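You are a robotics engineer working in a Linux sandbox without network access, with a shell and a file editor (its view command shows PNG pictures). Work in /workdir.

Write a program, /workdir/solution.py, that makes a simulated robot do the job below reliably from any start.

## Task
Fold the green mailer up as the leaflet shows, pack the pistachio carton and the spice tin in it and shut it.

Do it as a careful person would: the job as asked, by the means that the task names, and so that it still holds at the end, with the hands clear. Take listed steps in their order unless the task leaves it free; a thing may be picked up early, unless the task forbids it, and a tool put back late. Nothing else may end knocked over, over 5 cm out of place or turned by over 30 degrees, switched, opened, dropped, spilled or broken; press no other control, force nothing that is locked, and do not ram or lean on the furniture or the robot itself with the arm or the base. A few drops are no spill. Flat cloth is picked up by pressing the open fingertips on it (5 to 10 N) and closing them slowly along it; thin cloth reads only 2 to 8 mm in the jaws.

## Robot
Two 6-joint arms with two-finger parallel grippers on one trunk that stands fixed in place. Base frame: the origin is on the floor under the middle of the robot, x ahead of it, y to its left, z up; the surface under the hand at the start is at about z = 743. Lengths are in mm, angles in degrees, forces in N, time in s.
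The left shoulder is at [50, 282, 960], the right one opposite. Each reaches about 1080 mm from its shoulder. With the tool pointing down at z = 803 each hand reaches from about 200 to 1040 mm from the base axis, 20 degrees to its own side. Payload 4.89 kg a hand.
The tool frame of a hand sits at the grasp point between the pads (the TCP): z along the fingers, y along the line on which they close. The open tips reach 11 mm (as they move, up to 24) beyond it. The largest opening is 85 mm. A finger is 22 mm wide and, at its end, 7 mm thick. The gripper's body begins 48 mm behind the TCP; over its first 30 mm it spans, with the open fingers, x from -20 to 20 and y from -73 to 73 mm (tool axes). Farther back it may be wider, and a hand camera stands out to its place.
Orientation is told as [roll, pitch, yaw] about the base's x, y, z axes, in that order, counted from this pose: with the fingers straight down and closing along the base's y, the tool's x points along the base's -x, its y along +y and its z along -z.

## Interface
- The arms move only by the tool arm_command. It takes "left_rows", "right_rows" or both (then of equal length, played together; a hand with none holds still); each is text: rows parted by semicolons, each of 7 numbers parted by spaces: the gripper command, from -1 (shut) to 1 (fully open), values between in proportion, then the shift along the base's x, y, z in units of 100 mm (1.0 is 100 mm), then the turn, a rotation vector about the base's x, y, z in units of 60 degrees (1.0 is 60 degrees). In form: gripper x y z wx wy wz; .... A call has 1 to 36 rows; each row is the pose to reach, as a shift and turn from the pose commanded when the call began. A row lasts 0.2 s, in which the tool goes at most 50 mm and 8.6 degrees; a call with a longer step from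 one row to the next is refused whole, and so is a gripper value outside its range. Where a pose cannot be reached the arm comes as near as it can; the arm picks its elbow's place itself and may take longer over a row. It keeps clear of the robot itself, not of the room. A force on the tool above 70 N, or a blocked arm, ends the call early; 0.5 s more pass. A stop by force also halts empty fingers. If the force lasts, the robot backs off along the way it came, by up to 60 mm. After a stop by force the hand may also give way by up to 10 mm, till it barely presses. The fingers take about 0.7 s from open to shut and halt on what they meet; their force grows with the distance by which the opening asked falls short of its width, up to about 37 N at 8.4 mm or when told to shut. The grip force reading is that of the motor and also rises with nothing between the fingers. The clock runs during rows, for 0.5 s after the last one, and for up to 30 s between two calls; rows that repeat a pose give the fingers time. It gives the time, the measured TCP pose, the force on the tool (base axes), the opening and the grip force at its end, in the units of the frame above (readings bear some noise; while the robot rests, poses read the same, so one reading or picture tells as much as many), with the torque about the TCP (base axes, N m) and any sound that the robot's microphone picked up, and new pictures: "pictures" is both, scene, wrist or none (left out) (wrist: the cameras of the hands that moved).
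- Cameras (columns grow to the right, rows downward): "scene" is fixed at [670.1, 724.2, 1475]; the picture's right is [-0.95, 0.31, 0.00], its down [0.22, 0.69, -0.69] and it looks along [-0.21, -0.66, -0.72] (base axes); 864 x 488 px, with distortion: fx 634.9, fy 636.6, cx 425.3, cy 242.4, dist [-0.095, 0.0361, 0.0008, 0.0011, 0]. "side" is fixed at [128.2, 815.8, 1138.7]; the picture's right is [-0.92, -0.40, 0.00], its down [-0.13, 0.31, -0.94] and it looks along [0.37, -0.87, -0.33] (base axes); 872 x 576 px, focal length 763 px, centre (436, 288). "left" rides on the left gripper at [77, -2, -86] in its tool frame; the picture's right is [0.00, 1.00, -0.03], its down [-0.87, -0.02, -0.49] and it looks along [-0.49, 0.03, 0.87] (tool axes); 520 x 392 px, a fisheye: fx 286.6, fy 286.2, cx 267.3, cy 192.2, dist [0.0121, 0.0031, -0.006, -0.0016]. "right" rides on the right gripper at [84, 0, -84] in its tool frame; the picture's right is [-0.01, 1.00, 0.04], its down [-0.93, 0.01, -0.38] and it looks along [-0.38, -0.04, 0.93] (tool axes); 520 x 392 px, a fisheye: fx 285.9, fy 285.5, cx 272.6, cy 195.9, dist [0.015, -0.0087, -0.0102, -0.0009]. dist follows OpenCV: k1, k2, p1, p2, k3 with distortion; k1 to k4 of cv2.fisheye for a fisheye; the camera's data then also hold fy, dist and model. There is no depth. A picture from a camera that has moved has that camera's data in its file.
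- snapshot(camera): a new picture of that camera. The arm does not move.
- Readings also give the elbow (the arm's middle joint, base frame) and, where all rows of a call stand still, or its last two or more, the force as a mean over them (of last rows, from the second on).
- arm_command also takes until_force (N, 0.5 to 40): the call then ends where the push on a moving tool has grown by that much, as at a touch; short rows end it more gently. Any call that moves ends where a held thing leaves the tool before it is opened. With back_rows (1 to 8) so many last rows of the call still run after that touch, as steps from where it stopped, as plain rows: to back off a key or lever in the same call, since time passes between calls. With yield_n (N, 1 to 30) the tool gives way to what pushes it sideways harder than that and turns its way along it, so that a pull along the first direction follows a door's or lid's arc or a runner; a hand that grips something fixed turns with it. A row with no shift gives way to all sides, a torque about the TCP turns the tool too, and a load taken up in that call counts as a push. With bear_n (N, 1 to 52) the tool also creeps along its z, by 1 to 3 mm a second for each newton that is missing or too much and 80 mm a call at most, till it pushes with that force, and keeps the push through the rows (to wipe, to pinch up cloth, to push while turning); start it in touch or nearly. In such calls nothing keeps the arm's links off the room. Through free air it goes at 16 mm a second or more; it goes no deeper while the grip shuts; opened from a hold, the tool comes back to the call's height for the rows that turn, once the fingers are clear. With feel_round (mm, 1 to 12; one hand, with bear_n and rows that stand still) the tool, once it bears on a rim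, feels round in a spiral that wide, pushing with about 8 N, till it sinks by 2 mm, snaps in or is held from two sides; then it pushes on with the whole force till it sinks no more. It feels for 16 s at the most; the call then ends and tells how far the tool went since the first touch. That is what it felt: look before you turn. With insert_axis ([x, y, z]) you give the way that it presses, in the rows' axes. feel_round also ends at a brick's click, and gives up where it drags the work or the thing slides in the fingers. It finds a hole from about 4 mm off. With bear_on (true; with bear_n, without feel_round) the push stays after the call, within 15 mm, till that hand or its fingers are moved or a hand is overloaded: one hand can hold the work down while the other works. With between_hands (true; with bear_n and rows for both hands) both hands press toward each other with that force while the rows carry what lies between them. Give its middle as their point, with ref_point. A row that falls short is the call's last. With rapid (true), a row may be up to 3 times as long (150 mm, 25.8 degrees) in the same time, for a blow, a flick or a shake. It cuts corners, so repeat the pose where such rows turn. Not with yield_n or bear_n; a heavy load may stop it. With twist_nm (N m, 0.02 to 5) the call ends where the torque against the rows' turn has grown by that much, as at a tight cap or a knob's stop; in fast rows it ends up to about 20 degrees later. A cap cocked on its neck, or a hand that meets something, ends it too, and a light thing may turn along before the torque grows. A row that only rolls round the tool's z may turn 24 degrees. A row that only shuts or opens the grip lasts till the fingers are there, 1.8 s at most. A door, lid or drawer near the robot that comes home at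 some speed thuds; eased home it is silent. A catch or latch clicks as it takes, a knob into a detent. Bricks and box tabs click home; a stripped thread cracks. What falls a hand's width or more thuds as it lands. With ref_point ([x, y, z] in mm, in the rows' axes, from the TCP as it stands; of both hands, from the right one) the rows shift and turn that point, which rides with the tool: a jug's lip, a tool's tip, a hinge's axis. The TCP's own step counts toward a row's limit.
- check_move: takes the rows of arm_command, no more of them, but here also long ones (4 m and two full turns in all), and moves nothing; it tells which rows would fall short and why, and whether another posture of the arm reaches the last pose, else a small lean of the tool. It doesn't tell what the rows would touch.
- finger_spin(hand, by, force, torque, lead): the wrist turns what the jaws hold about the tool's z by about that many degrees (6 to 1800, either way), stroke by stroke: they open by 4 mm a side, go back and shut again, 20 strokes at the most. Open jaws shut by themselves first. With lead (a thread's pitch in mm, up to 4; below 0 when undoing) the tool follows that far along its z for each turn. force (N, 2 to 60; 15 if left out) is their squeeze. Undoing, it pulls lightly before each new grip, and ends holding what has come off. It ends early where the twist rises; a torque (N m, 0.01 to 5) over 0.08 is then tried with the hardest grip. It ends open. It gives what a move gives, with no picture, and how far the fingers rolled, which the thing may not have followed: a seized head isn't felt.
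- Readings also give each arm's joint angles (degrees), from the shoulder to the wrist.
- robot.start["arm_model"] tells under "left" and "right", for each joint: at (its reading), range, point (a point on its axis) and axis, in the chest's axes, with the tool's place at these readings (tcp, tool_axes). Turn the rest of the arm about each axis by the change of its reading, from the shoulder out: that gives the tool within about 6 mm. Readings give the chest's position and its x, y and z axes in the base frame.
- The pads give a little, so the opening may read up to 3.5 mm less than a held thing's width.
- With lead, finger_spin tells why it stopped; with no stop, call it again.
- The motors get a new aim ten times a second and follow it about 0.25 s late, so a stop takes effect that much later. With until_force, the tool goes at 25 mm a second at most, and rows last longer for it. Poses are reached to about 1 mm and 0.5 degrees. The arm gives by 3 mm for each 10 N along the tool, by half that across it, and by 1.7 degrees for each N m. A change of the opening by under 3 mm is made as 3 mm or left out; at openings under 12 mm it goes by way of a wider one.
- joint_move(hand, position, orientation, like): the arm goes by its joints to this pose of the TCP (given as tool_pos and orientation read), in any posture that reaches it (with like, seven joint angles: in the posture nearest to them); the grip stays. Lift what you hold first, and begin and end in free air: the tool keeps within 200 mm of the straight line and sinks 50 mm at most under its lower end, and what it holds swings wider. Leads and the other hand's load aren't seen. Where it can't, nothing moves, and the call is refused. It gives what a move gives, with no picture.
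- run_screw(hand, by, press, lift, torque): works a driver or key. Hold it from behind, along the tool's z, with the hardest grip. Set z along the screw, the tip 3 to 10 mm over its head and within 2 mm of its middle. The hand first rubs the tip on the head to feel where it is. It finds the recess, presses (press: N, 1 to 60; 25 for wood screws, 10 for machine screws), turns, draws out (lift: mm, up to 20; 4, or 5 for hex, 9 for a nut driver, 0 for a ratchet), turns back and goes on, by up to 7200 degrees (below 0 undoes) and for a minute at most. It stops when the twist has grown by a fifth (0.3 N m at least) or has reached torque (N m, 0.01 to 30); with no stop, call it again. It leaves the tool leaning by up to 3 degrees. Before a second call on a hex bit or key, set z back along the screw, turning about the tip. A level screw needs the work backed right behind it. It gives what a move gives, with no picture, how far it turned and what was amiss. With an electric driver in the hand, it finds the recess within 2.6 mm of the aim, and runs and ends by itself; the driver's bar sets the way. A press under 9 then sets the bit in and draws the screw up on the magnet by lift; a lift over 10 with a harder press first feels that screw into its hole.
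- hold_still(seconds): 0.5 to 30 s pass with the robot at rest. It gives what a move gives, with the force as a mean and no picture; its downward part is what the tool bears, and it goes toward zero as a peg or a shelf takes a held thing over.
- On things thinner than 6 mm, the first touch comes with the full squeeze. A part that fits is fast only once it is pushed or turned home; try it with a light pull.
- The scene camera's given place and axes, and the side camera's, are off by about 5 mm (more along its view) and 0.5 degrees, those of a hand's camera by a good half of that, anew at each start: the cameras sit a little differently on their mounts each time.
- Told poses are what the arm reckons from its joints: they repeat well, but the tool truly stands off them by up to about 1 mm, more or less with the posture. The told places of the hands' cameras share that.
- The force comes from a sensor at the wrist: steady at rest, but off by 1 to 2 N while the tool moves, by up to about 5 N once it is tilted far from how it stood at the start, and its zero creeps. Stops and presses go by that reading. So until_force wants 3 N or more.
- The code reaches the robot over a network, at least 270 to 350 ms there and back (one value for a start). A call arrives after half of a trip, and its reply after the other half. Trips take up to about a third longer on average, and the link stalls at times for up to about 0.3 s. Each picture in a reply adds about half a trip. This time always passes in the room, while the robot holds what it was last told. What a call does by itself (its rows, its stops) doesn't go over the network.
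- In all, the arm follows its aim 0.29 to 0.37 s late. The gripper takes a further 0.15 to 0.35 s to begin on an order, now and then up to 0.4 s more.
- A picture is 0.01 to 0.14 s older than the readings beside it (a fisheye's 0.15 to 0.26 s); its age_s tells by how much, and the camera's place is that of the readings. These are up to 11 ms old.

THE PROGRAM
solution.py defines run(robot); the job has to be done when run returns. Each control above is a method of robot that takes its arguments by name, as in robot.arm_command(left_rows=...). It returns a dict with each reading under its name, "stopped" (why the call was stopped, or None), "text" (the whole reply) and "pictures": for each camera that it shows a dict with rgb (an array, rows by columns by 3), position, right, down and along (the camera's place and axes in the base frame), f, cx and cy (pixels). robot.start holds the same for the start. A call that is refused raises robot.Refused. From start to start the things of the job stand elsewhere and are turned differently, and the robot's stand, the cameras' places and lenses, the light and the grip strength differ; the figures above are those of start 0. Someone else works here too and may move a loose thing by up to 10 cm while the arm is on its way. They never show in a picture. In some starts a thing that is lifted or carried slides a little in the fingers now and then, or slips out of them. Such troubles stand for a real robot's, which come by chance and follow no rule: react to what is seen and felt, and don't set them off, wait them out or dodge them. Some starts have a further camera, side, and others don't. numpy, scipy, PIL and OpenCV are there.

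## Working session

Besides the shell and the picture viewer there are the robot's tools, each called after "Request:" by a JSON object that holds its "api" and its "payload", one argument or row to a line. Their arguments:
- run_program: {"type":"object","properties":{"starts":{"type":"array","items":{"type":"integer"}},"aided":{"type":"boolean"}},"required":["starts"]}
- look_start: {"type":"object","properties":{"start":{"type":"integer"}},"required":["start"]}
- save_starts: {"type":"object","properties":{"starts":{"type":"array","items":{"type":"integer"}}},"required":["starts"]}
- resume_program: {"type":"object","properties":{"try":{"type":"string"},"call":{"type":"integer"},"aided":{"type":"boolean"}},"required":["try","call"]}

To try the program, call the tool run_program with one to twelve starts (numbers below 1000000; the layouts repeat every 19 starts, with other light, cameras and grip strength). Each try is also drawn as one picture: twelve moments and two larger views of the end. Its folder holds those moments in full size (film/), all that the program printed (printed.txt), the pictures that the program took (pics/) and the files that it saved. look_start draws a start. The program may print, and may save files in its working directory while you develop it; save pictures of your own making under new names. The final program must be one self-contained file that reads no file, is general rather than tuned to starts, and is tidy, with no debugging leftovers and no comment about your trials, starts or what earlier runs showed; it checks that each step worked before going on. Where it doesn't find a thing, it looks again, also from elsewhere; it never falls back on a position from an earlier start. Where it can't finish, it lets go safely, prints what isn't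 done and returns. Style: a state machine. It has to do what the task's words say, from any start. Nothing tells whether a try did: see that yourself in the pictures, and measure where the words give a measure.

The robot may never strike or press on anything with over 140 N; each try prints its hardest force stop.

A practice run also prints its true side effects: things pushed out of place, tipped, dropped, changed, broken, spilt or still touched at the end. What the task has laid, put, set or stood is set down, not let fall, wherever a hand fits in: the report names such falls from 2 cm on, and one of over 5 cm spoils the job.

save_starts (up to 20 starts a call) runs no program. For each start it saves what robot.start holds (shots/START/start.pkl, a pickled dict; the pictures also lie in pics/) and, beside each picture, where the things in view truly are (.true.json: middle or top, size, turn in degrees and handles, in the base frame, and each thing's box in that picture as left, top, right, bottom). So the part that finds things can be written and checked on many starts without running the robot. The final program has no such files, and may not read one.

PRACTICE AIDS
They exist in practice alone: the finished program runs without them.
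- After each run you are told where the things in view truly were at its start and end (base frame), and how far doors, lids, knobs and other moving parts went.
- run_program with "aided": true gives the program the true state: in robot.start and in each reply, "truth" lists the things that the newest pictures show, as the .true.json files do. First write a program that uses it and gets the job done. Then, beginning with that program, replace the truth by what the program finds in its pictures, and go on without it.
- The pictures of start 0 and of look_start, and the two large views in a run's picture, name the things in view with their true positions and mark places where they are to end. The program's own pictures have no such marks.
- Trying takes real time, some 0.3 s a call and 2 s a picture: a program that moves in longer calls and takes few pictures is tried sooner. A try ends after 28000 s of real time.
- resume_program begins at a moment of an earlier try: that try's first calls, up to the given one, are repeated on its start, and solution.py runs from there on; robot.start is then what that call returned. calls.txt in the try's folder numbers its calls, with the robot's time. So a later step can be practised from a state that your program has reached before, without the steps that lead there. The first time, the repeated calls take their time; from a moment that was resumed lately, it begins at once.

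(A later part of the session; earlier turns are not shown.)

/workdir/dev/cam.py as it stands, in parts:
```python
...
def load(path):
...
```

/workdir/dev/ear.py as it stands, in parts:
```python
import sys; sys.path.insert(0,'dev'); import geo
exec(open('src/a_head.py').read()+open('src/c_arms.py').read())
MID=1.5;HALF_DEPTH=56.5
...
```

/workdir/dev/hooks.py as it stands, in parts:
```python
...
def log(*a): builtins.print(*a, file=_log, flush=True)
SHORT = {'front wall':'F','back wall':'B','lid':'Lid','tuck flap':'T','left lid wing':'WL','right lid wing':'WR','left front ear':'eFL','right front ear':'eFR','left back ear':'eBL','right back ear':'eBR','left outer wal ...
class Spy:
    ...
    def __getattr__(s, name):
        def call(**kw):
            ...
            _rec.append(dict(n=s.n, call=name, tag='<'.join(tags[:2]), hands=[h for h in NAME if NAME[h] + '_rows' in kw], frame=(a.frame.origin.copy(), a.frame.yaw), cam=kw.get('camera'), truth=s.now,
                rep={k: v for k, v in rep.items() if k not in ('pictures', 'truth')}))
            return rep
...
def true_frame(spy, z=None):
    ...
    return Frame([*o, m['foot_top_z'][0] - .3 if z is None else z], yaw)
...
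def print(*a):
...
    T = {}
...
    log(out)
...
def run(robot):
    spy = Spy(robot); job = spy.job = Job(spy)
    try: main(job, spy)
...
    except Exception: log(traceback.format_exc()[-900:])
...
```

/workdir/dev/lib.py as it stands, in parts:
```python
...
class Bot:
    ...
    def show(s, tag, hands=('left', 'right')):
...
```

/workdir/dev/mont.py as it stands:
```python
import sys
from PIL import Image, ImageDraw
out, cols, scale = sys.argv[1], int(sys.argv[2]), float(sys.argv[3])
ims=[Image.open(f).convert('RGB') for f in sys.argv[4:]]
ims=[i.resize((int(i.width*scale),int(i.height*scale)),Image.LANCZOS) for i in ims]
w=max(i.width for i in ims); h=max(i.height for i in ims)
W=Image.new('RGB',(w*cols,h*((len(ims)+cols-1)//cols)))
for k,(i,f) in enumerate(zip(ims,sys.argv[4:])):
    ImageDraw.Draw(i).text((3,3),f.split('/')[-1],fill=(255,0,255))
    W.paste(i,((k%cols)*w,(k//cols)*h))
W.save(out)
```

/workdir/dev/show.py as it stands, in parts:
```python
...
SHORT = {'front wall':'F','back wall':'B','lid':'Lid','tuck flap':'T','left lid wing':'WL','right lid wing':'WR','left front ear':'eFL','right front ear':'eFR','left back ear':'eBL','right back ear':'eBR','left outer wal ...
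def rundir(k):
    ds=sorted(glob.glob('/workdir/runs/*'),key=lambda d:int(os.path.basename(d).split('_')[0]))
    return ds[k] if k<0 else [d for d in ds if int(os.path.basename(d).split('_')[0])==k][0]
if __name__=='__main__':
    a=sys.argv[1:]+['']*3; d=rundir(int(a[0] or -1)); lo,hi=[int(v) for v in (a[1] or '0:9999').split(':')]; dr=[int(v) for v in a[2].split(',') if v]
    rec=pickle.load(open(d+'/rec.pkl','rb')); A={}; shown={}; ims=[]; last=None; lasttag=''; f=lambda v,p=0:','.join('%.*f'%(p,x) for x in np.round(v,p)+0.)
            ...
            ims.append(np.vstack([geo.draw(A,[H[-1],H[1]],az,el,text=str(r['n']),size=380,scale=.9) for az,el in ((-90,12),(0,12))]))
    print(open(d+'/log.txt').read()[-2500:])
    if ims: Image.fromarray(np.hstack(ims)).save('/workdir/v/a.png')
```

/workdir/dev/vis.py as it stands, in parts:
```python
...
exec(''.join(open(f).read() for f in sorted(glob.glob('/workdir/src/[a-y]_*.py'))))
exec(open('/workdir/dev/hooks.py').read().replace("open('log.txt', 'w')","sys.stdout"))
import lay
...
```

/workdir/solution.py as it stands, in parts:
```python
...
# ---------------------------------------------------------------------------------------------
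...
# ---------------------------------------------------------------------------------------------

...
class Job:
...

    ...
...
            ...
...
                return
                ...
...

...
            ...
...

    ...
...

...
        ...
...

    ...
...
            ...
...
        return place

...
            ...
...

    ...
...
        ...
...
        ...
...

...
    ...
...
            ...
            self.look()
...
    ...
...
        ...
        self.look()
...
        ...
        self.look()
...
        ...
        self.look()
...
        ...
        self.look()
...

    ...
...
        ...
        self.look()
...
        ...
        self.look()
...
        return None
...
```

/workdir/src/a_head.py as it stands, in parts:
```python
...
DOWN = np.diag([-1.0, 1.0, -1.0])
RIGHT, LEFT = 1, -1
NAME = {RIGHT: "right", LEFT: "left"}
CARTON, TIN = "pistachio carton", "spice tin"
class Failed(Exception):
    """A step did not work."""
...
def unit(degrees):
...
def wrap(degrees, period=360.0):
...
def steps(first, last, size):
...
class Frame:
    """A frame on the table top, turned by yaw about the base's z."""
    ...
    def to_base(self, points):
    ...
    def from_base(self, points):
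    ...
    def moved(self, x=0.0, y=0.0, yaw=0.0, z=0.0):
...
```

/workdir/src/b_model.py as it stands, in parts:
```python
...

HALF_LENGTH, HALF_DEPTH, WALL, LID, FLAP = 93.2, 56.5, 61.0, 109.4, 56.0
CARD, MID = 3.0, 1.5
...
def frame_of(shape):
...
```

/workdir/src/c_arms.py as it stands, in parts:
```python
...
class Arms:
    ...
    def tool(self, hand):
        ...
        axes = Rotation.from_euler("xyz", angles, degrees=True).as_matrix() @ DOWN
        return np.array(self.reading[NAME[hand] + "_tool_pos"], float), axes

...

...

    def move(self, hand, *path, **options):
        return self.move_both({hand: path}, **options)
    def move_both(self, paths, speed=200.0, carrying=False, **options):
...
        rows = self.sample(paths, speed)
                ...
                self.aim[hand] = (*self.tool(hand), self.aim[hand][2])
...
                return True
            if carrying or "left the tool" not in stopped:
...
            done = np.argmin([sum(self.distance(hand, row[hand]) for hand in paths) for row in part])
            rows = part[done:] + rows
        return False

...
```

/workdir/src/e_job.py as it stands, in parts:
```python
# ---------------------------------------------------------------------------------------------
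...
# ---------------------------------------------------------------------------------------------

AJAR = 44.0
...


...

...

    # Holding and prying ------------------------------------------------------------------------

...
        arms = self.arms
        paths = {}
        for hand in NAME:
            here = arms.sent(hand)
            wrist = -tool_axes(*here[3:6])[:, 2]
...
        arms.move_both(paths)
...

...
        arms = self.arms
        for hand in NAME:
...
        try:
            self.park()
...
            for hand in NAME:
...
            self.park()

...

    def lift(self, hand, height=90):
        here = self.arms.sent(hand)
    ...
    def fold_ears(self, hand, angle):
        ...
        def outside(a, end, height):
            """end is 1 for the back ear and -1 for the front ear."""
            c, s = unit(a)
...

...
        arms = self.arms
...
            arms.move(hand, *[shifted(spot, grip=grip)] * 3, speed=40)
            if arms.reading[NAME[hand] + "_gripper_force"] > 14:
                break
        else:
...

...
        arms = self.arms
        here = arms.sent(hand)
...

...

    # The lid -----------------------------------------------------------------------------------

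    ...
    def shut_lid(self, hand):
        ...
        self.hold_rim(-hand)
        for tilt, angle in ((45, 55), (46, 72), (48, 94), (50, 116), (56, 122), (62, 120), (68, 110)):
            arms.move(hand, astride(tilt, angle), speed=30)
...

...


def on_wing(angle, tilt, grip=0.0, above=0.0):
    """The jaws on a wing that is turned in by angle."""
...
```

```bash
cd /workdir
python3 - <<'E'
s=open('src/c_arms.py').read()
s=s.replace('''"""Runs the hands' paths together, pose by pose. Returns why it stopped early, or None."""''','''"""Runs the hands' paths together, pose by pose. Returns whether until_force ended them."""''')
s=s.replace('''            if carrying or "left the tool" not in stopped:
                return stopped
''','''            if "until_force" in options and "left the tool" not in stopped:
                return True
            if carrying or "left the tool" not in stopped:
                raise Failed(stopped)
''').replace('''            rows = part[done:] + rows
        return None''','''            rows = part[done:] + rows
        return False''')
s=s.replace('''    def move(self, hand''','''    def swing(self, hand, where):
        """Goes to a pose by the joints, where the straight way is barred."""
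        position, axes, _ = self.to_tool(hand, where)
        angles = Rotation.from_matrix(axes @ DOWN).as_euler("xyz", degrees=True)
        self.robot.joint_move(hand=NAME[hand], position=position.tolist(), orientation=angles.tolist())
        self.settle(hand)

    def move(self, hand''')
open('src/c_arms.py','w').write(s)

s=open('src/e_job.py').read()
a=s.index('HALF_LENGTH, HALF_DEPTH'); b=s.index('    def lift(')
s=s[:a]+'''AJAR = 44.0
PARK = pose(180, -70, 255, camera=-25, out=24, back=-11, grip=85)


class Hands:
    """The handwork, in the mailer's frame."""

    def __init__(self, arms):
        self.arms = arms

    # Holding and prying ------------------------------------------------------------------------

    def park(self, where=PARK):
        """Draws both hands back along their fingers and takes them to where they see the mailer."""
        arms = self.arms
        paths = {}
        for hand in NAME:
            here = arms.sent(hand)
            wrist = -tool_axes(*here[3:6])[:, 2]
            clear = shifted(here, *(wrist * np.clip(120 - here[2], 0, 100)))
            paths[hand] = [clear, shifted(where, grip=here[6]), where]
        arms.move_both(paths)
        arms.settle(*NAME)

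    def let_go(self):
        """Frees whatever the jaws hold, then parks."""
        arms = self.arms
        for hand in NAME:
            if arms.opening(hand) > arms.sent(hand)[6] + 1:
                arms.move(hand, *[shifted(arms.sent(hand), grip=min(85, arms.opening(hand) + 12))] * 4, speed=40)
        try:
            self.park()
        except Failed:
            for hand in NAME:
                self.lift(hand, 120)
                arms.swing(hand, PARK)
            self.park()

    def feel_height(self, hand):
        """The table's height, felt through the blank."""
        arms = self.arms
        arms.move(hand, pose(125, 0, 60, camera=-30), pose(125, 0, 16, camera=-30))
        if not arms.move(hand, pose(125, 0, -14, camera=-30), speed=10, until_force=4):
            raise Failed("no table under the hand")
        height = arms.frame.origin[2] + arms.at(hand)[2] - CARD
        log("height", hand, round(height, 2), arms.force(hand))
        arms.move(hand, pose(125, 0, 60, camera=-30))
        arms.settle(*NAME)
        return height

    def slide(self, hand, target):
        """Presses on the floor of the mailer and slides it to the target frame."""
        arms = self.arms
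        spot = pose(0, -12, CARD, grip=70)
        arms.move(hand, shifted(spot, y=-20, z=130), shifted(spot, z=70), shifted(spot, z=8))
        self.hold(hand, spot, 10)
        pressing = arms.sent(hand)
        for frame in (Frame(target.origin, (arms.frame.yaw + target.yaw) / 2), target):
            arms.frame = frame
            arms.move(hand, pressing, speed=50)
        arms.move(hand, shifted(spot, z=8), speed=30)

'''+s[b:]
s=s.replace("# The job\n","# The handwork\n")
a=s.index('    def grasp('); b=s.index('    # The lid ---')
s=s[:a]+'''    def pick_up(self, hand, spot):
        """Takes the carton or the tin with no more squeeze than it needs."""
        arms = self.arms
        arms.move(hand, shifted(spot, z=60, grip=85), shifted(spot, z=25, grip=85))
        if arms.move(hand, shifted(spot, z=4, grip=85), speed=25, until_force=6):
            raise Failed("a finger came down on something")
        for grip in np.arange(62, 38, -3.1):
            arms.move(hand, *[shifted(spot, grip=grip)] * 3, speed=40)
            if arms.reading[NAME[hand] + "_gripper_force"] > 14:
                break
        else:
            raise Failed("the jaws are empty")
        arms.move(hand, shifted(spot, z=14, grip=grip), speed=60, carrying=True)

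    def set_down(self, hand, spot, over):
        """Carries what the hand holds to the spot, the last stretch at that height, and lets go there."""
        arms = self.arms
        here = arms.sent(hand)
        spot = shifted(spot, grip=here[6])
        if here[0] > 220 > spot[0]:
            here = shifted(spot, x=220 - spot[0], y=-15, z=12)
        arms.move(hand, here, shifted(here, z=spot[2] + over - here[2]), shifted(spot, z=over), carrying=True)
        arms.move(hand, shifted(spot, z=9), speed=70, carrying=True)
        arms.move(hand, spot, speed=15, carrying=True, until_force=5)
        loose = shifted(arms.sent(hand), grip=arms.opening(hand) + 9)
        arms.move(hand, *[loose] * 4, speed=40)
        arms.move(hand, shifted(loose, z=30), speed=50)

    def push_tin_aside(self, width):
        start = TIN_SPOT + [-width / 2 - 16, 0, 1.5, 0, 0, 0, 0]
        end = shifted(start, x=75 - width - PAD_THICKNESS - start[0])
        self.arms.move(RIGHT, *[shifted(start, z=30)] * 2, start, end, speed=50)
        self.arms.move(RIGHT, shifted(end, x=-8), shifted(end, x=-8, y=-20, z=90))

'''+s[b:]
s=s.replace('''back=-11, grip=85)
''','''back=-11, grip=85)
TIN_SPOT, CARTON_SPOT = pose(12, 16, 8.5, back=-18), pose(17, -17, 6.5)
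''',1)
s=s.replace('''def on_wing(''','''def on_item(item, place, frame):
    """The jaws on the tin or, off its middle, on the carton."""
    x, y, _ = frame.from_base(place.origin)
    if item == TIN:
        camera = np.interp(x, [150, 260, 330], [-10, -90, -140])
        return pose(x, y, 6, camera, *(18 * unit(camera)))
    camera = wrap(frame.yaw - place.yaw + 35, 180) - 35
    return pose(*([-x, y] + 20 * unit(camera)), 4, camera)


def on_wing(''')
s=s.replace("(45, 55), (46, 70), (48, 90), (50, 110), (56, 113), (62, 112), (68, 106)","(45, 55), (46, 72), (48, 94), (50, 116), (56, 122), (62, 120), (68, 110)")
open('src/e_job.py','w').write(s)
E
cat > src/f_states.py <<'E'
# ---------------------------------------------------------------------------------------------
# The job, as a state machine
# ---------------------------------------------------------------------------------------------

HAND_FOR = {CARTON: LEFT, TIN: RIGHT}
FROM_EDGE = 152.0
TRIES = 4


class Job:
    """Each state does one step, looks at the result and returns the next state."""

    def __init__(self, robot):
        self.robot = robot
        self.arms = Arms(robot)
        self.hands = Hands(self.arms)
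        self.eyes = Eyes()
        self.shape = self.eyes.shape
        self.views = []
        self.workplace = None
        self.tries = {}
        self.attempt = 0

    def run(self, state=None):
        state = state or self.find_mailer
        while state:
            name = state.__name__.replace("_", " ")
            self.attempt = self.tries[name] = self.tries.get(name, -1) + 1
            if self.attempt == TRIES:
                print("Not done: '%s' and the steps after it." % name)
                return
            try:
                state = state()
            except (Failed, self.robot.Refused) as trouble:
                print("%s: %s" % (name, trouble))
                self.recover()
        print("The mailer is folded, packed and shut.")

    def recover(self):
        for _ in range(2):
            try:
                self.hands.let_go()
                if self.workplace:
                    self.look()
                return
            except (Failed, self.robot.Refused) as trouble:
                print("letting go: %s" % trouble)

    # Looking -----------------------------------------------------------------------------------

    def view(self, hand=None):
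        camera = NAME.get(hand, "scene")
        self.arms.reading = self.robot.snapshot(camera=camera)
        return View(camera, self.arms.reading["pictures"][camera], self.arms.tool(hand) if hand else None)

    def expect(self, angles):
        """Notes which creases the next handwork moves, and about where it leaves them."""
        self.expected = angles

    def look(self):
        """Parks the hands and finds the mailer's place and the angles of its creases anew."""
        eyes, shape = self.eyes, self.shape
        before = shape | self.expected
        for reach, where in ((16, PARK), (130, PARK + [0, -20, 60, -20, -4, -4, 0])):
            self.hands.park(where)
            self.views = [self.view(hand) for hand in NAME]
            shape.update(before)
            ranges = {name: np.arange(-4, 125, 6) for name in self.expected}
            ranges.update({name: shape[name] + steps(-size, size, size / reach * 4)
                           for name, size in (("x", reach), ("y", reach), ("yaw", reach / 3))})
            eyes.search(self.views, ranges)
            doubts = {name: 15 if name in self.expected else 3 for name in CREASES}
            match = eyes.fit(self.views, doubts | {"x": 15, "y": 15, "yaw": 5})
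            self.looked(match)
            if match > 0.75:
                self.arms.frame = frame_of(shape)
                return
        shape.update(before)
        raise Failed("the mailer is not seen as expected")

    def require(self, condition, trouble):
        if not condition:
            raise Failed(trouble)

    def find_on_table(self, item):
        """Looks for the carton or the tin from the parked hands, then from farther out."""
        hand, area = HAND_FOR[item], (self.workplace, (-600, 520), (-190, 250))
        place = self.eyes.find_item(self.views, item, *area)
        if place is None:
            self.arms.move(hand, pose(300, 20, 250, camera=-90, grip=85))
            self.arms.settle(hand)
            place = self.eyes.find_item([self.view(hand), self.view()], item, *area)
        self.require(place, "the %s is not in sight" % item)
        return place

    def fetch(self, item):
        """Picks the carton or the tin up, after a last look from close above it."""
        hand, arms = HAND_FOR[item], self.arms
        place = self.find_on_table(item)
        for _ in range(3):
            arms.move(hand, shifted(on_item(item, place, arms.frame), z=125, grip=85))
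            arms.settle(hand)
            before, place = place, self.eyes.find_item([self.view(hand)], item, place, (-190, 190), (-190, 190))
            self.found(item, place)
            self.require(place, "the %s is not under the hand" % item)
            if np.linalg.norm(place.origin - before.origin) < 25:
                break
        self.hands.pick_up(hand, on_item(item, place, arms.frame))

    # Making ready ------------------------------------------------------------------------------

    def find_mailer(self):
        arms, eyes = self.arms, self.eyes
        middle = np.mean([self.robot.start[name + "_tool_pos"][1] for name in NAME.values()])
        arms.frame = Frame([540 + 30 * self.attempt, middle, NOMINAL_TABLE], -90)
        self.hands.park(pose(200, -20, 300 + 30 * self.attempt, back=-12, grip=85))
        views = [self.view(LEFT), self.view(RIGHT), self.view()]
        eyes.mounts.clear()
        self.require(eyes.find_blank(views) > 0.5 and eyes.calibrate(views, 8) > 0.7, "the blank is not in sight")
        arms.frame = frame_of(self.shape)
        self.shape["z"] = np.mean([self.hands.feel_height(hand) for hand in NAME])
        for where in (pose(160, 20, 190, camera=-165, grip=85), pose(130, 10, 170, camera=10, out=8, grip=85), PARK):
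            self.hands.park(where)
            self.views = [self.view(hand) for hand in NAME]
            views += self.views
        match = eyes.calibrate(views, 0.05)
        self.looked(match)
        self.require(match > 0.85, "the views of the blank disagree")
        arms.frame = frame_of(self.shape)
        edge = eyes.find_table_edge(views)
        self.require(edge, "the table's front edge is not in sight")
        log("edge", edge.yaw, edge.from_base(arms.frame.origin)[1].round(), round(eyes.edge_score, 2))
        self.workplace = edge.moved(y=FROM_EDGE)
        self.expect({})
        return self.make_room

    def make_room(self):
        """Sets the carton and the tin aside where the blank or the fingers would run into them."""
        outline = np.vstack([*EDGES.values(), [(-250, 0, 0), (250, 0, 0)]])
        start, end = self.arms.frame, self.workplace
        swept = np.vstack([Frame(origin, yaw).to_base(outline)[:, :2] for origin in (start.origin, end.origin)
                           for yaw in steps(start.yaw, end.yaw, 5)])
        for item, radius in ((CARTON, 54), (TIN, 31)):
            if np.linalg.norm(swept - self.find_on_table(item).origin[:2], axis=1).min() < radius + 10:
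                self.fetch(item)
                aside = on_item(item, end.moved(x=HAND_FOR[item] * (280 + radius), yaw=90), end)
                self.arms.frame = end
                self.hands.set_down(HAND_FOR[item], aside, 14)
                self.look()
        return self.square_blank

    def square_blank(self):
        """Lays the blank square to the table's front edge, its lid away from the robot."""
        def in_place():
            offset = self.workplace.from_base(self.arms.frame.origin)
            return abs(offset[0]) < 30 and abs(offset[1]) < 7 and abs(self.shape["yaw"] - self.workplace.yaw) < 5

        if not in_place():
            self.hands.slide(LEFT, self.workplace)
            self.shape.update(zip(("x", "y", "yaw"), (*self.workplace.origin[:2], self.workplace.yaw)))
            self.look()
        self.require(in_place(), "the blank did not follow the hand")
        return self.crease_walls

    # Folding -----------------------------------------------------------------------------------

    def crease_walls(self):
        self.expect({"back": 20, "front": 30, "lid": 0})
        if self.shape["back"] < 12:
            self.hands.crease_back_wall(LEFT)
        if self.shape["front"] < 20:
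            self.hands.crease_front_wall(LEFT)
        self.look()
        self.require(self.shape["back"] >= 12 and self.shape["front"] >= 20, "a wall is not creased")
        return self.fold_walls

    def fold_walls(self):
        self.expect({"back": 70, "front": 70, "lid": 0})
        self.hands.hold_side_panel(RIGHT, 28)
        self.hands.fold_front_wall(LEFT, 148)
        self.hands.fold_back_wall(LEFT, 143)
        self.look()
        self.require(min(self.shape["back"], self.shape["front"]) > 50, "a wall has sprung back")
        return self.fold_ears

    def fold_ears(self):
        ears = [name for name in CREASES if name.endswith("ear")]
        self.expect({"back": 75, "front": 75} | dict.fromkeys(ears, 72))
        for hand in NAME:
            self.hands.hold_side_panel(-hand, 28)
            self.hands.fold_ears(hand, 146)
        self.hands.lift(LEFT)
        self.hands.fold_front_wall(LEFT, 88, 40)
        self.hands.fold_back_wall(LEFT, 95, 35)
        self.look()
        self.require(min(self.shape[name] for name in ears) > 45, "an ear has sprung back")
        return self.fold_left_side

    def fold_side(self, hand):
        hands, side = self.hands, NAME[hand]
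        self.expect({"back": 88, "front": 88, "lid": 3} | {
            "%s %s" % (side, panel): 90 for panel in ("outer", "top", "inner", "front ear", "back ear")})
        hands.hold_floor(-hand)
        hands.raise_side(hand)
        hands.stand_side(hand)
        if hand == LEFT:
            hands.square_walls(-hand)
        hands.crease_rim(hand)
        latched = hands.tuck_inner_wall(hand)
        self.look()
        self.require(latched and abs(self.shape[side + " outer"] - 90) < 8, "the tabs did not click home")

    def fold_left_side(self):
        self.fold_side(LEFT)
        return self.fold_right_side

    def fold_right_side(self):
        self.fold_side(RIGHT)
        return self.pack_tin

    # Packing and shutting ----------------------------------------------------------------------

    def packed(self, item):
        place = self.eyes.find_item(self.views, item, self.arms.frame, (-100, 100), (-70, 70), ITEM_HEIGHT + CARD)
        self.found(item, place)
        return place

    def pack_tin(self):
        self.expect({})
        self.fetch(TIN)
        width = self.arms.opening(RIGHT)
        self.hands.set_down(RIGHT, TIN_SPOT, 74)
        self.hands.push_tin_aside(width)
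        self.look()
        self.packed(TIN)
        return self.pack_carton

    def pack_carton(self):
        self.fetch(CARTON)
        self.hands.set_down(LEFT, CARTON_SPOT, 74)
        self.look()
        self.packed(CARTON)
        return self.crease_flap

    def crease_flap(self):
        self.expect({"lid": 4, "flap": 30})
        self.hands.hold_rim(RIGHT)
        self.hands.crease_flap(LEFT)
        self.look()
        self.require(self.shape["flap"] > 18, "the flap is not creased")
        return self.shut_lid

    def shut_lid(self):
        self.expect({"lid": 90, "flap": 90, "left wing": 90, "right wing": 90})
        self.hands.tuck_wings()
        self.hands.shut_lid(LEFT)
        self.look()
        self.require(self.shape["lid"] > 85, "the lid stands open")
        return None


def run(robot):
    Job(robot).run()
E
python3 - <<'E'
s=open('/workdir/dev/hooks.py').read()
a=s.index('def run(robot)')
s=s[:a]+'''MINE = {'front':'F','back':'B','lid':'Lid','flap':'T', **{n+' '+k: v+n[0].upper() for n in ('left','right') for k,v in (('front ear','eF'),('back ear','eB'),('wing','W'),('outer','o'),('top','t'),('inner','i'))}}
class Stop(BaseException): pass
def print(*a):
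    log('@%d !!' % len(_rec), *a)
    _bad.append(a)
    if len(_bad) > DEV.get('troubles', 0): raise Stop
_bad = []; _looks = []
def _looked(job, match):
    spy = job.robot; sh = job.shape; out = '@%d %s m%.2f' % (spy.n, list(job.tries)[-1] if job.tries else '', match)
    T = {}
    for r in _rec[-2:]: T.update(r['truth'])
    if 'green mailer' in T:
        spy.now = T; t = true_frame(spy); e = t.from_base(frame_of(sh).origin)
        out += ' err %.1f %.1f %.1f y%.1f' % (*e, sh['yaw'] - t.yaw)
    A = {SHORT[n]: o['now'] for n, o in T.items() if n in SHORT}
    for n, k in MINE.items():
        if k in A and abs(A[k] - sh[n]) > 3: out += ' %s=%.0f(%.0f!)' % (k, sh[n], A[k])
        elif n in getattr(job, 'expected', {}): out += ' %s=%.0f%s' % (k, sh[n], '' if k in A or not A else '?')
    log(out); _looks.append(dict(n=spy.n, shape=dict(sh), mounts=dict(job.eyes.mounts), expected=dict(getattr(job, 'expected', {})), work=job.workplace and (job.workplace.origin.tolist(), job.workplace.yaw)))
def _found(job, item, place):
    o = job.robot.T.get(item); out = '  %s %.2f' % (item[:5], job.eyes.item_score)
    if place: out += ' at %s' % job.arms.frame.from_base(place.origin)[:2].round()
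    if o and place: out += ' err %s %.0f' % ((place.origin - o['centre'])[:2].round(), wrap(place.yaw - o['yaw']) * (item == CARTON))
    log(out)
Job.looked = _looked; Job.found = _found
def run(robot):
    spy = Spy(robot); job = spy.job = Job(spy)
    try: main(job, spy)
    except Stop: pass
    except Exception: log(traceback.format_exc()[-900:])
    pickle.dump(_rec, open('rec.pkl', 'wb')); pickle.dump(_looks, open('looks.pkl', 'wb'))
'''
open('/workdir/dev/hooks.py','w').write(s)
E
cat > dev/main.py <<'E'
DEV = dict(troubles=0)
def main(job, spy):
    job.run()
E
./mk; python3 -c "
import pickle; r=pickle.load(open('/workdir/runs/034_start1/rec.pkl','rb')); print([list(x['rep']) for x in r if x['call']=='snapshot'][1])"
```

```text
['stopped', 'text', 'taken']
```

```bash
cd /workdir && python3 - <<'E'
s=open('src/f_states.py').read()
s=s.replace('''        self.arms.reading = self.robot.snapshot(camera=camera)
        return View(camera, self.arms.reading["pictures"][camera], self''','''        picture = self.robot.snapshot(camera=camera)["pictures"][camera]
        return View(camera, picture, self''')
open('src/f_states.py','w').write(s)
E
./mk
cat > dev/logs.sh <<'E'
#!/bin/bash
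# logs.sh N : logs of the last N runs
cd /workdir; for d in $(ls -d runs/* | tail -${1:-1}); do echo "== $d"; cat $d/log.txt | cut -c1-230 | tail -${2:-40}; done
E
chmod +x dev/logs.sh
```

```text
(no output)
```

Request:
{"api": "run_program", "payload": {
  "starts": [1,8,14],
  "aided": true
}}

```text
start 1: the program ran to its end; ended at 73 s after 39 calls; force stops 0; side effects: the hand isn't clear of spice tin; picture: runs/035_start1/film.png
truly, at the start (base frame, mm): green mailer middle [484.0, 28.0, 751.0], turned -85.0 degrees; pistachio carton middle [472.0, 373.0, 759.0], turned 35.0 degrees; green mailer inside top [488.0, 28.0, 753.0], turned -85.0 degrees; spice tin middle [543.0, -266.0, 758.0], turned -43.0 degrees; green mailer right inner wall middle [499.0, -163.0, 751.0], turned to 0.0 degrees (shut 90.0, open 0.0); green mailer right wall top middle [496.0, -130.0, 751.0], turned to 0.0 degrees (shut 90.0, open 0.0); green mailer right outer wall middle [494.0, -96.0, 751.0], turned to -0.0 degrees (shut 90.0, open 0.0); green mailer right back ear middle [578.0, -80.0, 751.0], turned to 0.0 degrees (shut 90.0, open 0.0); green mailer left lid wing middle [648.0, 145.0, 751.0], turned to 0.0 degrees (shut 90.0, open 0.0); mailer leaflet middle [883.0, 101.0, 882.0], turned -78.0 degrees; green mailer right front ear middle [408.0, -94.0, 751.0], turned to -0.0 degrees (shut 90.0, open 0.0); green mailer left back ear middle [560.0, 149.0, 751.0], turned to 0.0 degrees (shut 90.0, open 0.0); green mailer right lid wing middle [665.0, -63.0, 751.0], turned to 0.0 degrees (shut 90.0, open 0.0); green mailer left inner wall middle [469.0, 218.0, 751.0], turned to 0.0 degrees (shut 90.0, open 0.0); green mailer back wall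 middle [571.0, 35.0, 751.0], turned to -0.0 degrees (shut 90.0, open 0.0); green mailer left wall top middle [471.0, 185.0, 751.0], turned to 0.0 degrees (shut 90.0, open 0.0)
truly, at the end (base frame, mm): green mailer middle [484.0, 28.0, 751.0], turned -85.0 degrees; pistachio carton middle [472.0, 373.0, 759.0], turned 35.0 degrees; green mailer inside top [488.0, 28.0, 753.0], turned -85.0 degrees; spice tin middle [512.0, -287.0, 758.0], turned -42.0 degrees; green mailer right inner wall middle [499.0, -163.0, 751.0], turned to -0.0 degrees (shut 90.0, open 0.0); green mailer right wall top middle [496.0, -130.0, 751.0], turned to 0.0 degrees (shut 90.0, open 0.0); green mailer right outer wall middle [494.0, -96.0, 751.0], turned to -0.0 degrees (shut 90.0, open 0.0); green mailer right front ear middle [408.0, -94.0, 751.0], turned to -0.0 degrees (shut 90.0, open 0.0); green mailer right back ear middle [578.0, -80.0, 751.0], turned to 0.0 degrees (shut 90.0, open 0.0); green mailer left front ear middle [389.0, 135.0, 751.0], turned to -0.0 degrees (shut 90.0, open 0.0); green mailer left inner wall middle [469.0, 218.0, 751.0], turned to -0.0 degrees (shut 90.0, open 0.0); green mailer left wall top middle [471.0, 185.0, 751.0], turned to 0.0 degrees (shut 90.0, open 0.0); green mailer left outer wall middle [474.0, 151.0, 751.0], turned to -0.0 degrees (shut 90.0, open 0.0); green mailer right lid wing middle [665.0, -63.0, 751.0], turned to 0.0 degrees (shut 90.0, open 0.0); green mailer left back ear middle [560.0, 149.0, 751.0], turned to 0.0 degrees (shut 90.0, open 0.0); green mailer front wall middle [397.0, 21.0, 751.0], turned to -0.0 degrees (shut 90.0, open 0.0)
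truly, parts that move: green mailer right inner wall turns from 90 (shut) to 0 (open) degrees: 0 at the start, 0 to 0 on the way, -0 at the end; green mailer right wall top turns from 90 (shut) to 0 (open) degrees: 0 at the start, 0 to 0 on the way, 0 at the end; green mailer right outer wall turns from 90 (shut) to 0 (open) degrees: -0 at the start, -0 to -0 on the way, -0 at the end; green mailer right back ear turns from 90 (shut) to 0 (open) degrees: 0 at the start, 0 to 0 on the way, 0 at the end; green mailer left lid wing turns from 90 (shut) to 0 (open) degrees: 0 at the start, 0 to 0 on the way, 0 at the end; green mailer right front ear turns from 90 (shut) to 0 (open) degrees: -0 at the start, -0 to -0 on the way, -0 at the end; green mailer left back ear turns from 90 (shut) to 0 (open) degrees: 0 at the start, 0 to 0 on the way, 0 at the end; green mailer right lid wing turns from 90 (shut) to 0 (open) degrees: 0 at the start, 0 to 0 on the way, 0 at the end

start 8: the program ran to its end; ended at 64 s after 35 calls; force stops 0; side effects: none; picture: runs/035_start8/film.png
truly, at the start (base frame, mm): green mailer middle [722.0, -55.0, 743.0], turned -12.0 degrees; pistachio carton middle [556.0, 238.0, 751.0], turned -77.0 degrees; green mailer inside top [723.0, -51.0, 745.0], turned -12.0 degrees; spice tin middle [821.0, -237.0, 751.0], turned -49.0 degrees; green mailer left lid wing middle [655.0, 136.0, 743.0], turned to 0.0 degrees (shut 90.0, open 0.0); green mailer front wall middle [705.0, -140.0, 743.0], turned to 0.0 degrees (shut 90.0, open 0.0); green mailer left front ear middle [592.0, -115.0, 743.0], turned to -0.0 degrees (shut 90.0, open 0.0); green mailer left back ear middle [627.0, 52.0, 743.0], turned to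 0.0 degrees (shut 90.0, open 0.0); green mailer tuck flap middle [774.0, 194.0, 743.0], turned to -0.0 degrees (shut 90.0, open 0.0); green mailer right front ear middle [817.0, -162.0, 743.0], turned to -0.0 degrees (shut 90.0, open 0.0); green mailer lid middle [758.0, 114.0, 743.0], turned to -0.0 degrees (shut 90.0, open 0.0); green mailer left inner wall middle [535.0, -16.0, 743.0], turned to 0.0 degrees (shut 90.0, open 0.0); green mailer left outer wall middle [601.0, -30.0, 743.0], turned to -0.0 degrees (shut 90.0, open 0.0); green mailer left wall top middle [568.0, -23.0, 743.0], turned to 0.0 degrees (shut 90.0, open 0.0); green mailer back wall middle [740.0, 31.0, 743.0], turned to -0.0 degrees (shut 90.0, open 0.0); green mailer right outer wall middle [844.0, -80.0, 743.0], turned to -0.0 degrees (shut 90.0, open 0.0)
truly, at the end (base frame, mm): green mailer middle [722.0, -55.0, 743.0], turned -12.0 degrees; pistachio carton middle [556.0, 238.0, 751.0], turned -77.0 degrees; green mailer inside top [723.0, -51.0, 745.0], turned -12.0 degrees; spice tin middle [821.0, -237.0, 751.0], turned -49.0 degrees; green mailer right front ear middle [817.0, -162.0, 743.0], turned to -0.0 degrees (shut 90.0, open 0.0); green mailer front wall middle [705.0, -140.0, 743.0], turned to -0.0 degrees (shut 90.0, open 0.0); green mailer right outer wall middle [844.0, -80.0, 743.0], turned to -0.0 degrees (shut 90.0, open 0.0); green mailer right wall top middle [877.0, -87.0, 743.0], turned to 0.0 degrees (shut 90.0, open 0.0); green mailer right inner wall middle [909.0, -94.0, 743.0], turned to -0.0 degrees (shut 90.0, open 0.0); green mailer left inner wall middle [535.0, -16.0, 743.0], turned to -0.0 degrees (shut 90.0, open 0.0); green mailer right back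 ear middle [852.0, 6.0, 743.0], turned to -0.0 degrees (shut 90.0, open 0.0); green mailer left wall top middle [568.0, -23.0, 743.0], turned to 0.0 degrees (shut 90.0, open 0.0); green mailer left front ear middle [592.0, -115.0, 743.0], turned to -0.0 degrees (shut 90.0, open 0.0); green mailer left outer wall middle [601.0, -30.0, 743.0], turned to -0.0 degrees (shut 90.0, open 0.0); green mailer back wall middle [740.0, 31.0, 743.0], turned to -0.0 degrees (shut 90.0, open 0.0); green mailer left back ear middle [627.0, 52.0, 743.0], turned to 0.0 degrees (shut 90.0, open 0.0)
truly, parts that move: green mailer left lid wing turns from 90 (shut) to 0 (open) degrees: 0 at the start, 0 to 0 on the way, 0 at the end; green mailer front wall turns from 90 (shut) to 0 (open) degrees: 0 at the start, 0 to 0 on the way, -0 at the end; green mailer left front ear turns from 90 (shut) to 0 (open) degrees: -0 at the start, -0 to -0 on the way, -0 at the end; green mailer left back ear turns from 90 (shut) to 0 (open) degrees: 0 at the start, 0 to 0 on the way, 0 at the end; green mailer tuck flap turns from 90 (shut) to 0 (open) degrees: -0 at the start, -0 to -0 on the way, -0 at the end; green mailer right front ear turns from 90 (shut) to 0 (open) degrees: -0 at the start, -0 to -0 on the way, -0 at the end; green mailer lid turns from 90 (shut) to 0 (open) degrees: -0 at the start, -0 to -0 on the way, 0 at the end; green mailer left inner wall turns from 90 (shut) to 0 (open) degrees: 0 at the start, 0 to 0 on the way, -0 at the end

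start 14: the program ran to its end; ended at 122 s after 65 calls; force stops 0; side effects: none; picture: runs/035_start14/film.png
truly, at the start (base frame, mm): green mailer middle [419.0, -257.0, 737.0], turned -55.0 degrees; pistachio carton middle [513.0, 53.0, 745.0], turned -99.0 degrees; green mailer inside top [423.0, -255.0, 739.0], turned -55.0 degrees; spice tin middle [381.0, -501.0, 745.0], turned -107.0 degrees; green mailer left lid wing middle [502.0, -72.0, 737.0], turned to 0.0 degrees (shut 90.0, open 0.0); green mailer left back ear middle [424.0, -114.0, 737.0], turned to 0.0 degrees (shut 90.0, open 0.0); green mailer right inner wall middle [528.0, -414.0, 737.0], turned to 0.0 degrees (shut 90.0, open 0.0); green mailer right front ear middle [415.0, -400.0, 737.0], turned to -0.0 degrees (shut 90.0, open 0.0); green mailer right wall top middle [509.0, -387.0, 737.0], turned to 0.0 degrees (shut 90.0, open 0.0); green mailer lid middle [561.0, -159.0, 737.0], turned to -0.0 degrees (shut 90.0, open 0.0); green mailer back wall middle [491.0, -207.0, 737.0], turned to -0.0 degrees (shut 90.0, open 0.0); green mailer left outer wall middle [349.0, -155.0, 737.0], turned to -0.0 degrees (shut 90.0, open 0.0); green mailer left wall top middle [330.0, -127.0, 737.0], turned to 0.0 degrees (shut 90.0, open 0.0); green mailer right outer wall middle [490.0, -359.0, 737.0], turned to -0.0 degrees (shut 90.0, open 0.0); green mailer left inner wall middle [311.0, -100.0, 737.0], turned to 0.0 degrees (shut 90.0, open 0.0); green mailer tuck flap middle [628.0, -112.0, 737.0], turned to -0.0 degrees (shut 90.0, open 0.0)
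truly, at the end (base frame, mm): green mailer middle [408.0, -253.0, 738.0], turned -58.0 degrees; pistachio carton middle [513.0, 53.0, 745.0], turned -99.0 degrees; green mailer inside top [411.0, -251.0, 739.0], turned -58.0 degrees; spice tin middle [354.0, -544.0, 745.0], turned 150.0 degrees; green mailer left wall top middle [324.0, -119.0, 738.0], turned to 0.0 degrees (shut 90.0, open 0.0); green mailer left back ear middle [419.0, -110.0, 738.0], turned to 0.0 degrees (shut 90.0, open 0.0); green mailer left outer wall middle [342.0, -148.0, 738.0], turned to 0.0 degrees (shut 90.0, open 0.0); green mailer left inner wall middle [306.0, -91.0, 738.0], turned to -0.0 degrees (shut 90.0, open 0.0); green mailer left lid wing middle [499.0, -72.0, 738.0], turned to 0.0 degrees (shut 90.0, open 0.0); green mailer right front ear middle [396.0, -396.0, 738.0], turned to 0.0 degrees (shut 90.0, open 0.0); green mailer left front ear middle [274.0, -201.0, 738.0], turned to 0.0 degrees (shut 90.0, open 0.0); green mailer front wall middle [334.0, -299.0, 738.0], turned to 0.0 degrees (shut 90.0, open 0.0); green mailer back wall middle [481.0, -207.0, 738.0], turned to -0.0 degrees (shut 90.0, open 0.0); green mailer lid middle [554.0, -161.0, 737.0], turned to 0.0 degrees (shut 90.0, open 0.0); green mailer right outer wall middle [473.0, -358.0, 738.0], turned to 0.0 degrees (shut 90.0, open 0.0); green mailer right wall top middle [491.0, -387.0, 738.0], turned to 0.1 degrees (shut 90.0, open 0.0)
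truly, parts that move: green mailer left lid wing turns from 90 (shut) to 0 (open) degrees: 0 at the start, 0 to 0 on the way, 0 at the end; green mailer left back ear turns from 90 (shut) to 0 (open) degrees: 0 at the start, 0 to 0 on the way, 0 at the end; green mailer right inner wall turns from 90 (shut) to 0 (open) degrees: 0 at the start, 0 to 0 on the way, -0 at the end; green mailer right front ear turns from 90 (shut) to 0 (open) degrees: -0 at the start, -0 to -0 on the way, 0 at the end; green mailer right wall top turns from 90 (shut) to 0 (open) degrees: 0 at the start, 0 to 0.1 on the way, 0.1 at the end; green mailer lid turns from 90 (shut) to 0 (open) degrees: -0 at the start, -0 to -0 on the way, 0 at the end; green mailer back wall turns from 90 (shut) to 0 (open) degrees: -0 at the start, -0 to -0 on the way, -0 at the end; green mailer left outer wall turns from 90 (shut) to 0 (open) degrees: -0 at the start, -0 to -0 on the way, 0 at the end
```

```bash
cd /workdir; dev/logs.sh 3
```

```text
== runs/035_start1
height 1 749.38 [-0.09966927  0.00812635  0.8       ]
height -1 749.68 [-0.34776589  0.57363655  1.        ]
@27 find mailer m0.99 err 0.5 -0.1 -0.2 y-0.0
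edge -80.0 194.0 0.23
  spice 0.74 at [297.  33.] err [-2. -0.] -0
@39 !! make room: stopped in row 5 (right hand): the held thing left the tool; the commanded pose is now the measured one
== runs/035_start14
height 1 735.98 [0.22881516 0.32809088 1.6       ]
height -1 735.68 [-0.36047574 -0.00756593  1.        ]
@27 find mailer m0.98 err 0.4 0.5 0.1 y0.1
edge -101.0 170.0 0.22
  spice 0.86 at [ 181. -172.] err [ 1. -2.] 0
@50 make room m0.98 err 0.2 0.5 0.1 y0.1
@61 square blank m0.11 err -0.2 13.8 0.1 y-49.7
@65 square blank m0.96 err -0.0 0.3 0.1 y0.2
@65 !! square blank: the blank did not follow the hand
== runs/035_start8
height 1 741.58 [-0.54553406 -0.31998842  1.        ]
height -1 741.68 [0.06216468 0.29348859 0.8       ]
@28 find mailer m0.99 err -0.3 0.4 -0.1 y0.1
edge -58.0 198.0 0.23
  spice 0.43
@35 !! make room: the spice tin is not under the hand
```

```bash
cd /workdir && python3 - <<'E'
s=open('dev/show.py').read()
s=s.replace('''def rundir(k):
''','''def rundir(k):
    if '/' in str(k): return '/workdir/runs/%03d_start%s'%(int(k.split('/')[0]),k.split('/')[1])
    k=int(k)
''').replace("rundir(int(a[0] or -1))","rundir(a[0] or -1)").replace("    print(open(d+'/log.txt').read()[-2500:])\n","")
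open('dev/show.py','w').write(s)
E
ALL=1 python3 dev/show.py 35/1 31:39; ALL=1 python3 dev/show.py 35/14 51:58; python3 - <<'E'
import pickle
r=pickle.load(open('/workdir/runs/035_start1/rec.pkl','rb'))
for x in r[32:39]: print(x['n'],x['rep']['right_grip_width'],x['rep']['right_gripper_force'],x['truth'].get('spice tin',{}).get('centre'))
print(r[6]['rep']['stopped'])
E
ls runs/035_start8/pics/*png | tail -3; python3 dev/mont.py v/a.png 3 1 $(ls runs/035_start8/pics/*png | tail -3)
```

```text
31 pick_up<fetch R(297,33,32 g85 F0,0,0 )  M(-1,0,0,0)
32  R(297,33,10 g85 F0,0,1 ) 
33  R(298,34,6 g62 F0,0,0 ) 
34  R(297,33,6 g59 F0,0,0 ) 
35  R(297,34,6 g56 F0,0,0 ) 
36  R(298,34,6 g53 F0,0,0 ) 
37  R(297,34,6 g52 F0,0,0 ) 
38  R(297,33,20 g52 F0,0,-1 ) 
39 set_down<make_room R(311,0,20 g48 F0,0,0 )  M(-1,42,-5,0) stopped in row 5 (right hand): the held thing left the tool; the commanded 
51 slide<square_blank L(-1,-12,58 g72 F0,0,1 )  M(0,-1,0,0)
52  L(0,-12,12 g72 F1,0,0 ) 
53 hold<slide L(1,-12,3 g70 F1,0,7 pad-/floor:-0 pad+/floor:-0) 
54  L(1,-12,3 g70 F1,0,9 pad-/floor:-0 pad+/floor:-0) 
55 slide<square_blank L(1,-10,3 g70 F1,2,8 pad+/floor:-0 pad-/floor:-0)  M(3,8,21,0)
56  L(1,-10,3 g70 F2,1,7 pad+/floor:-0 pad-/floor:-0)  M(-1,6,43,0)
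57  L(-1,-12,10 g69 F0,0,0 )  M(-2,5,43,0)
58 park<look L(-135,-56,218 g69 F0,1,0 ) R(175,-67,260 g85 F0,2,0 )  right hand out of reach, approached as far as the arm can: row 12 (row 12: 
33 61.9 0.0 [543.0, -266.0, 758.0]
34 58.7 0.0 [543.0, -266.0, 758.0]
35 56.0 0.0 [543.0, -266.0, 758.0]
36 52.8 0.0 [543.0, -267.0, 758.0]
37 51.7 17.8 [543.0, -267.0, 758.0]
38 51.7 18.0 [543.0, -267.0, 773.0]
39 47.7 0.1 [512.0, -287.0, 758.0]
stopped in row 8 (right hand): the force on the tool changed by as much as was asked; the commanded pose now lies on the row's line, as far along as the tool got
runs/035_start8/pics/038_left.png
runs/035_start8/pics/039_scene.png
runs/035_start8/pics/043_right.png
```

View /workdir/v/a.png

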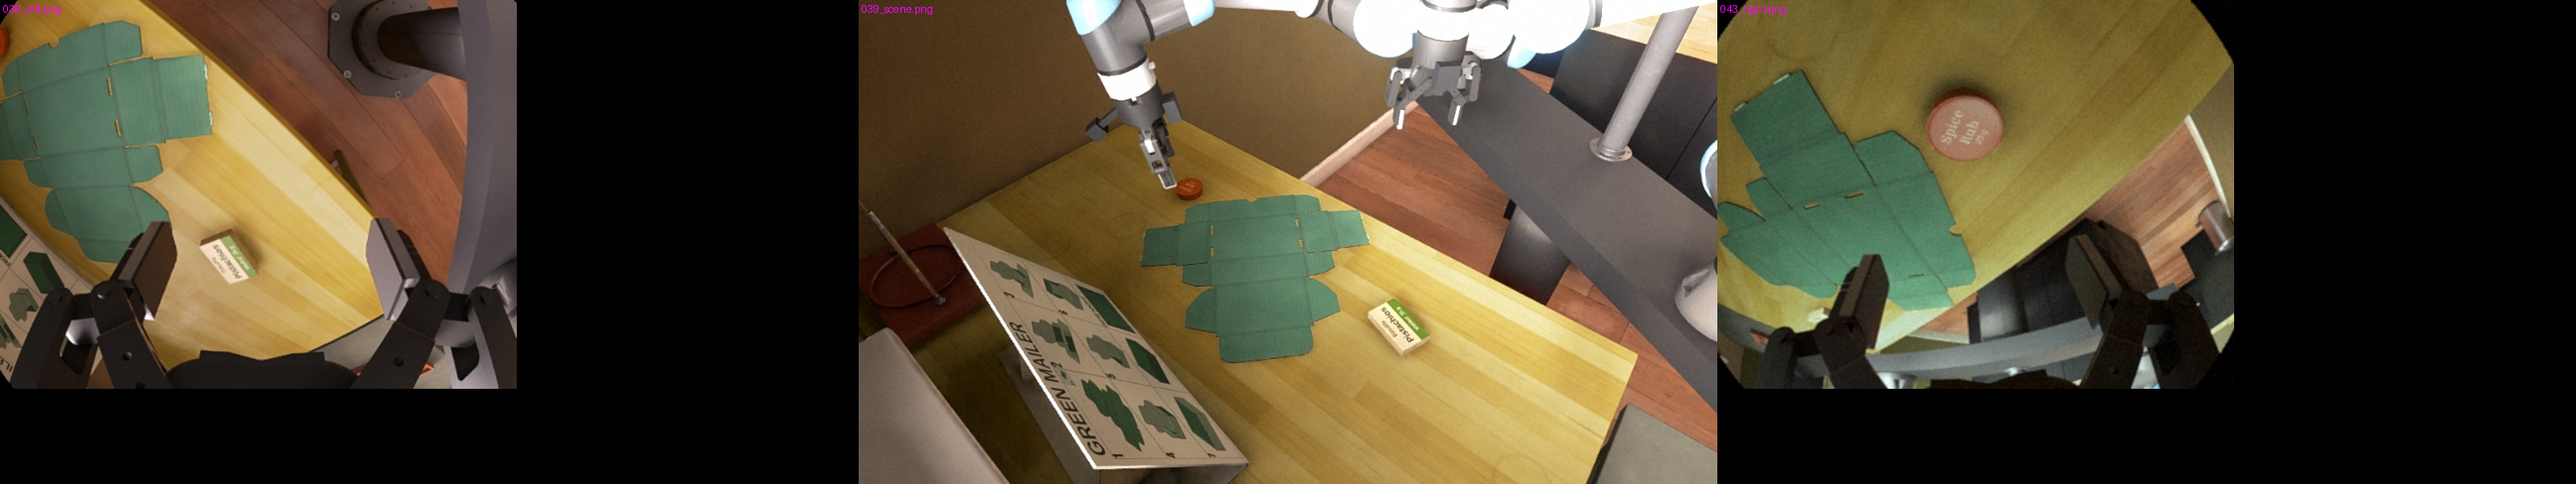

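```bash
cd /workdir && python3 - <<'E'
import pickle
r=pickle.load(open('/workdir/runs/035_start14/rec.pkl','rb'))
x=r[57]['rep']; print(x['stopped'], '|', [l for l in x['text'].split('\n') if 'reach' in l], x['right_joint angles'],x['right_tool_pos'])
x=r[59]['rep']; print(x['right_joint angles'],x['right_tool_pos'],x['left_joint angles'])
r=pickle.load(open('/workdir/runs/032_start1/rec.pkl','rb'))
for y in r:
    x=y['rep']
    if 'reach' in x['text']: print(x['stopped'], '|', [l for l in x['text'].split('\n') if 'reach' in l], x['left_joint angles'])
s=pickle.load(open('shots/14/start.pkl','rb')); print(s['arm_model']['right'])
E
```

```text
None | ["right hand out of reach, approached as far as the arm can: row 12 (row 12: the arm would meet the robot's body; short by 2.0 mm and 4.0 degrees)"] [-63.1, -52.1, 0.0, 137.9, 73.6, 70.1, -133.4] [300.6, -415.9, 1006.4]Traceback (most recent call last):
  File "<stdin>", line 4, in <module>
KeyError: 'right_joint angles'
```

```bash
cd /workdir && python3 - <<'E'
import pickle
r=pickle.load(open('/workdir/runs/032_start1/rec.pkl','rb'))
for y in r:
    x=y['rep']
    if 'reach' in x['text']: print(x['stopped'], '|', [l for l in x['text'].split('\n') if 'reach' in l], x['left_joint angles'])
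s=pickle.load(open('shots/14/start.pkl','rb')); print(s['arm_model']['right'])
E
ls runs/035_start14/film; python3 dev/mont.py v/a.png 2 0.8 shots/14/pics/000_scene.png shots/17/pics/000_scene.png shots/3/pics/000_scene.png shots/12/pics/000_scene.png
```

```text
None | ["left hand out of reach, approached as far as the arm can: row 1 (row 1: the arm would meet the robot's body; short by 16.0 mm and 0.0 degrees)"] [17.7, 34.7, 0.0, 159.8, 246.4, 107.8, 10.1]
{'at': [-36.04, -7.06, 0.0, 110.21, 103.32, 89.99, -36.09], 'range': [[-170.0, 170.0], [-95.0, 112.0], [0.0, 0.0], [2.0, 164.0], [-66.0, 273.0], [-170.0, 170.0], [-175.0, 175.0]], 'point': [[60.0, -420.0, 0.0], [141.2, -308.4, 0.0], [141.2, -308.4, 0.0], [21.9, -383.6, 421.8], [330.6, -608.2, 332.6], [405.3, -505.5, 332.6], [486.4, -564.5, 232.9]], 'axis': [[0.0, 0.0, 1.0], [0.5883, 0.8086, 0.0], [0.0, 0.0, 0.0], [0.5883, 0.8086, 0.0], [-0.5883, -0.8086, 0.0], [-0.8086, 0.5883, -0.0029], [0.0024, -0.0017, -1.0]], 'slides': [False, False, False, False, False, False, False], 'tcp': [486.7, -564.7, 90.8], 'tool_axes': [[-1.0, -0.001, -0.0024], [-0.001, 1.0, -0.0017], [0.0024, -0.0017, -1.0]]}
00_0s.png
01_10s.png
02_15s.png
03_29s.png
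04_46s.png
05_61s.png
06_66s.png
07_78s.png
08_91s.png
09_108s.png
10_115s.png
11_122s.png
```

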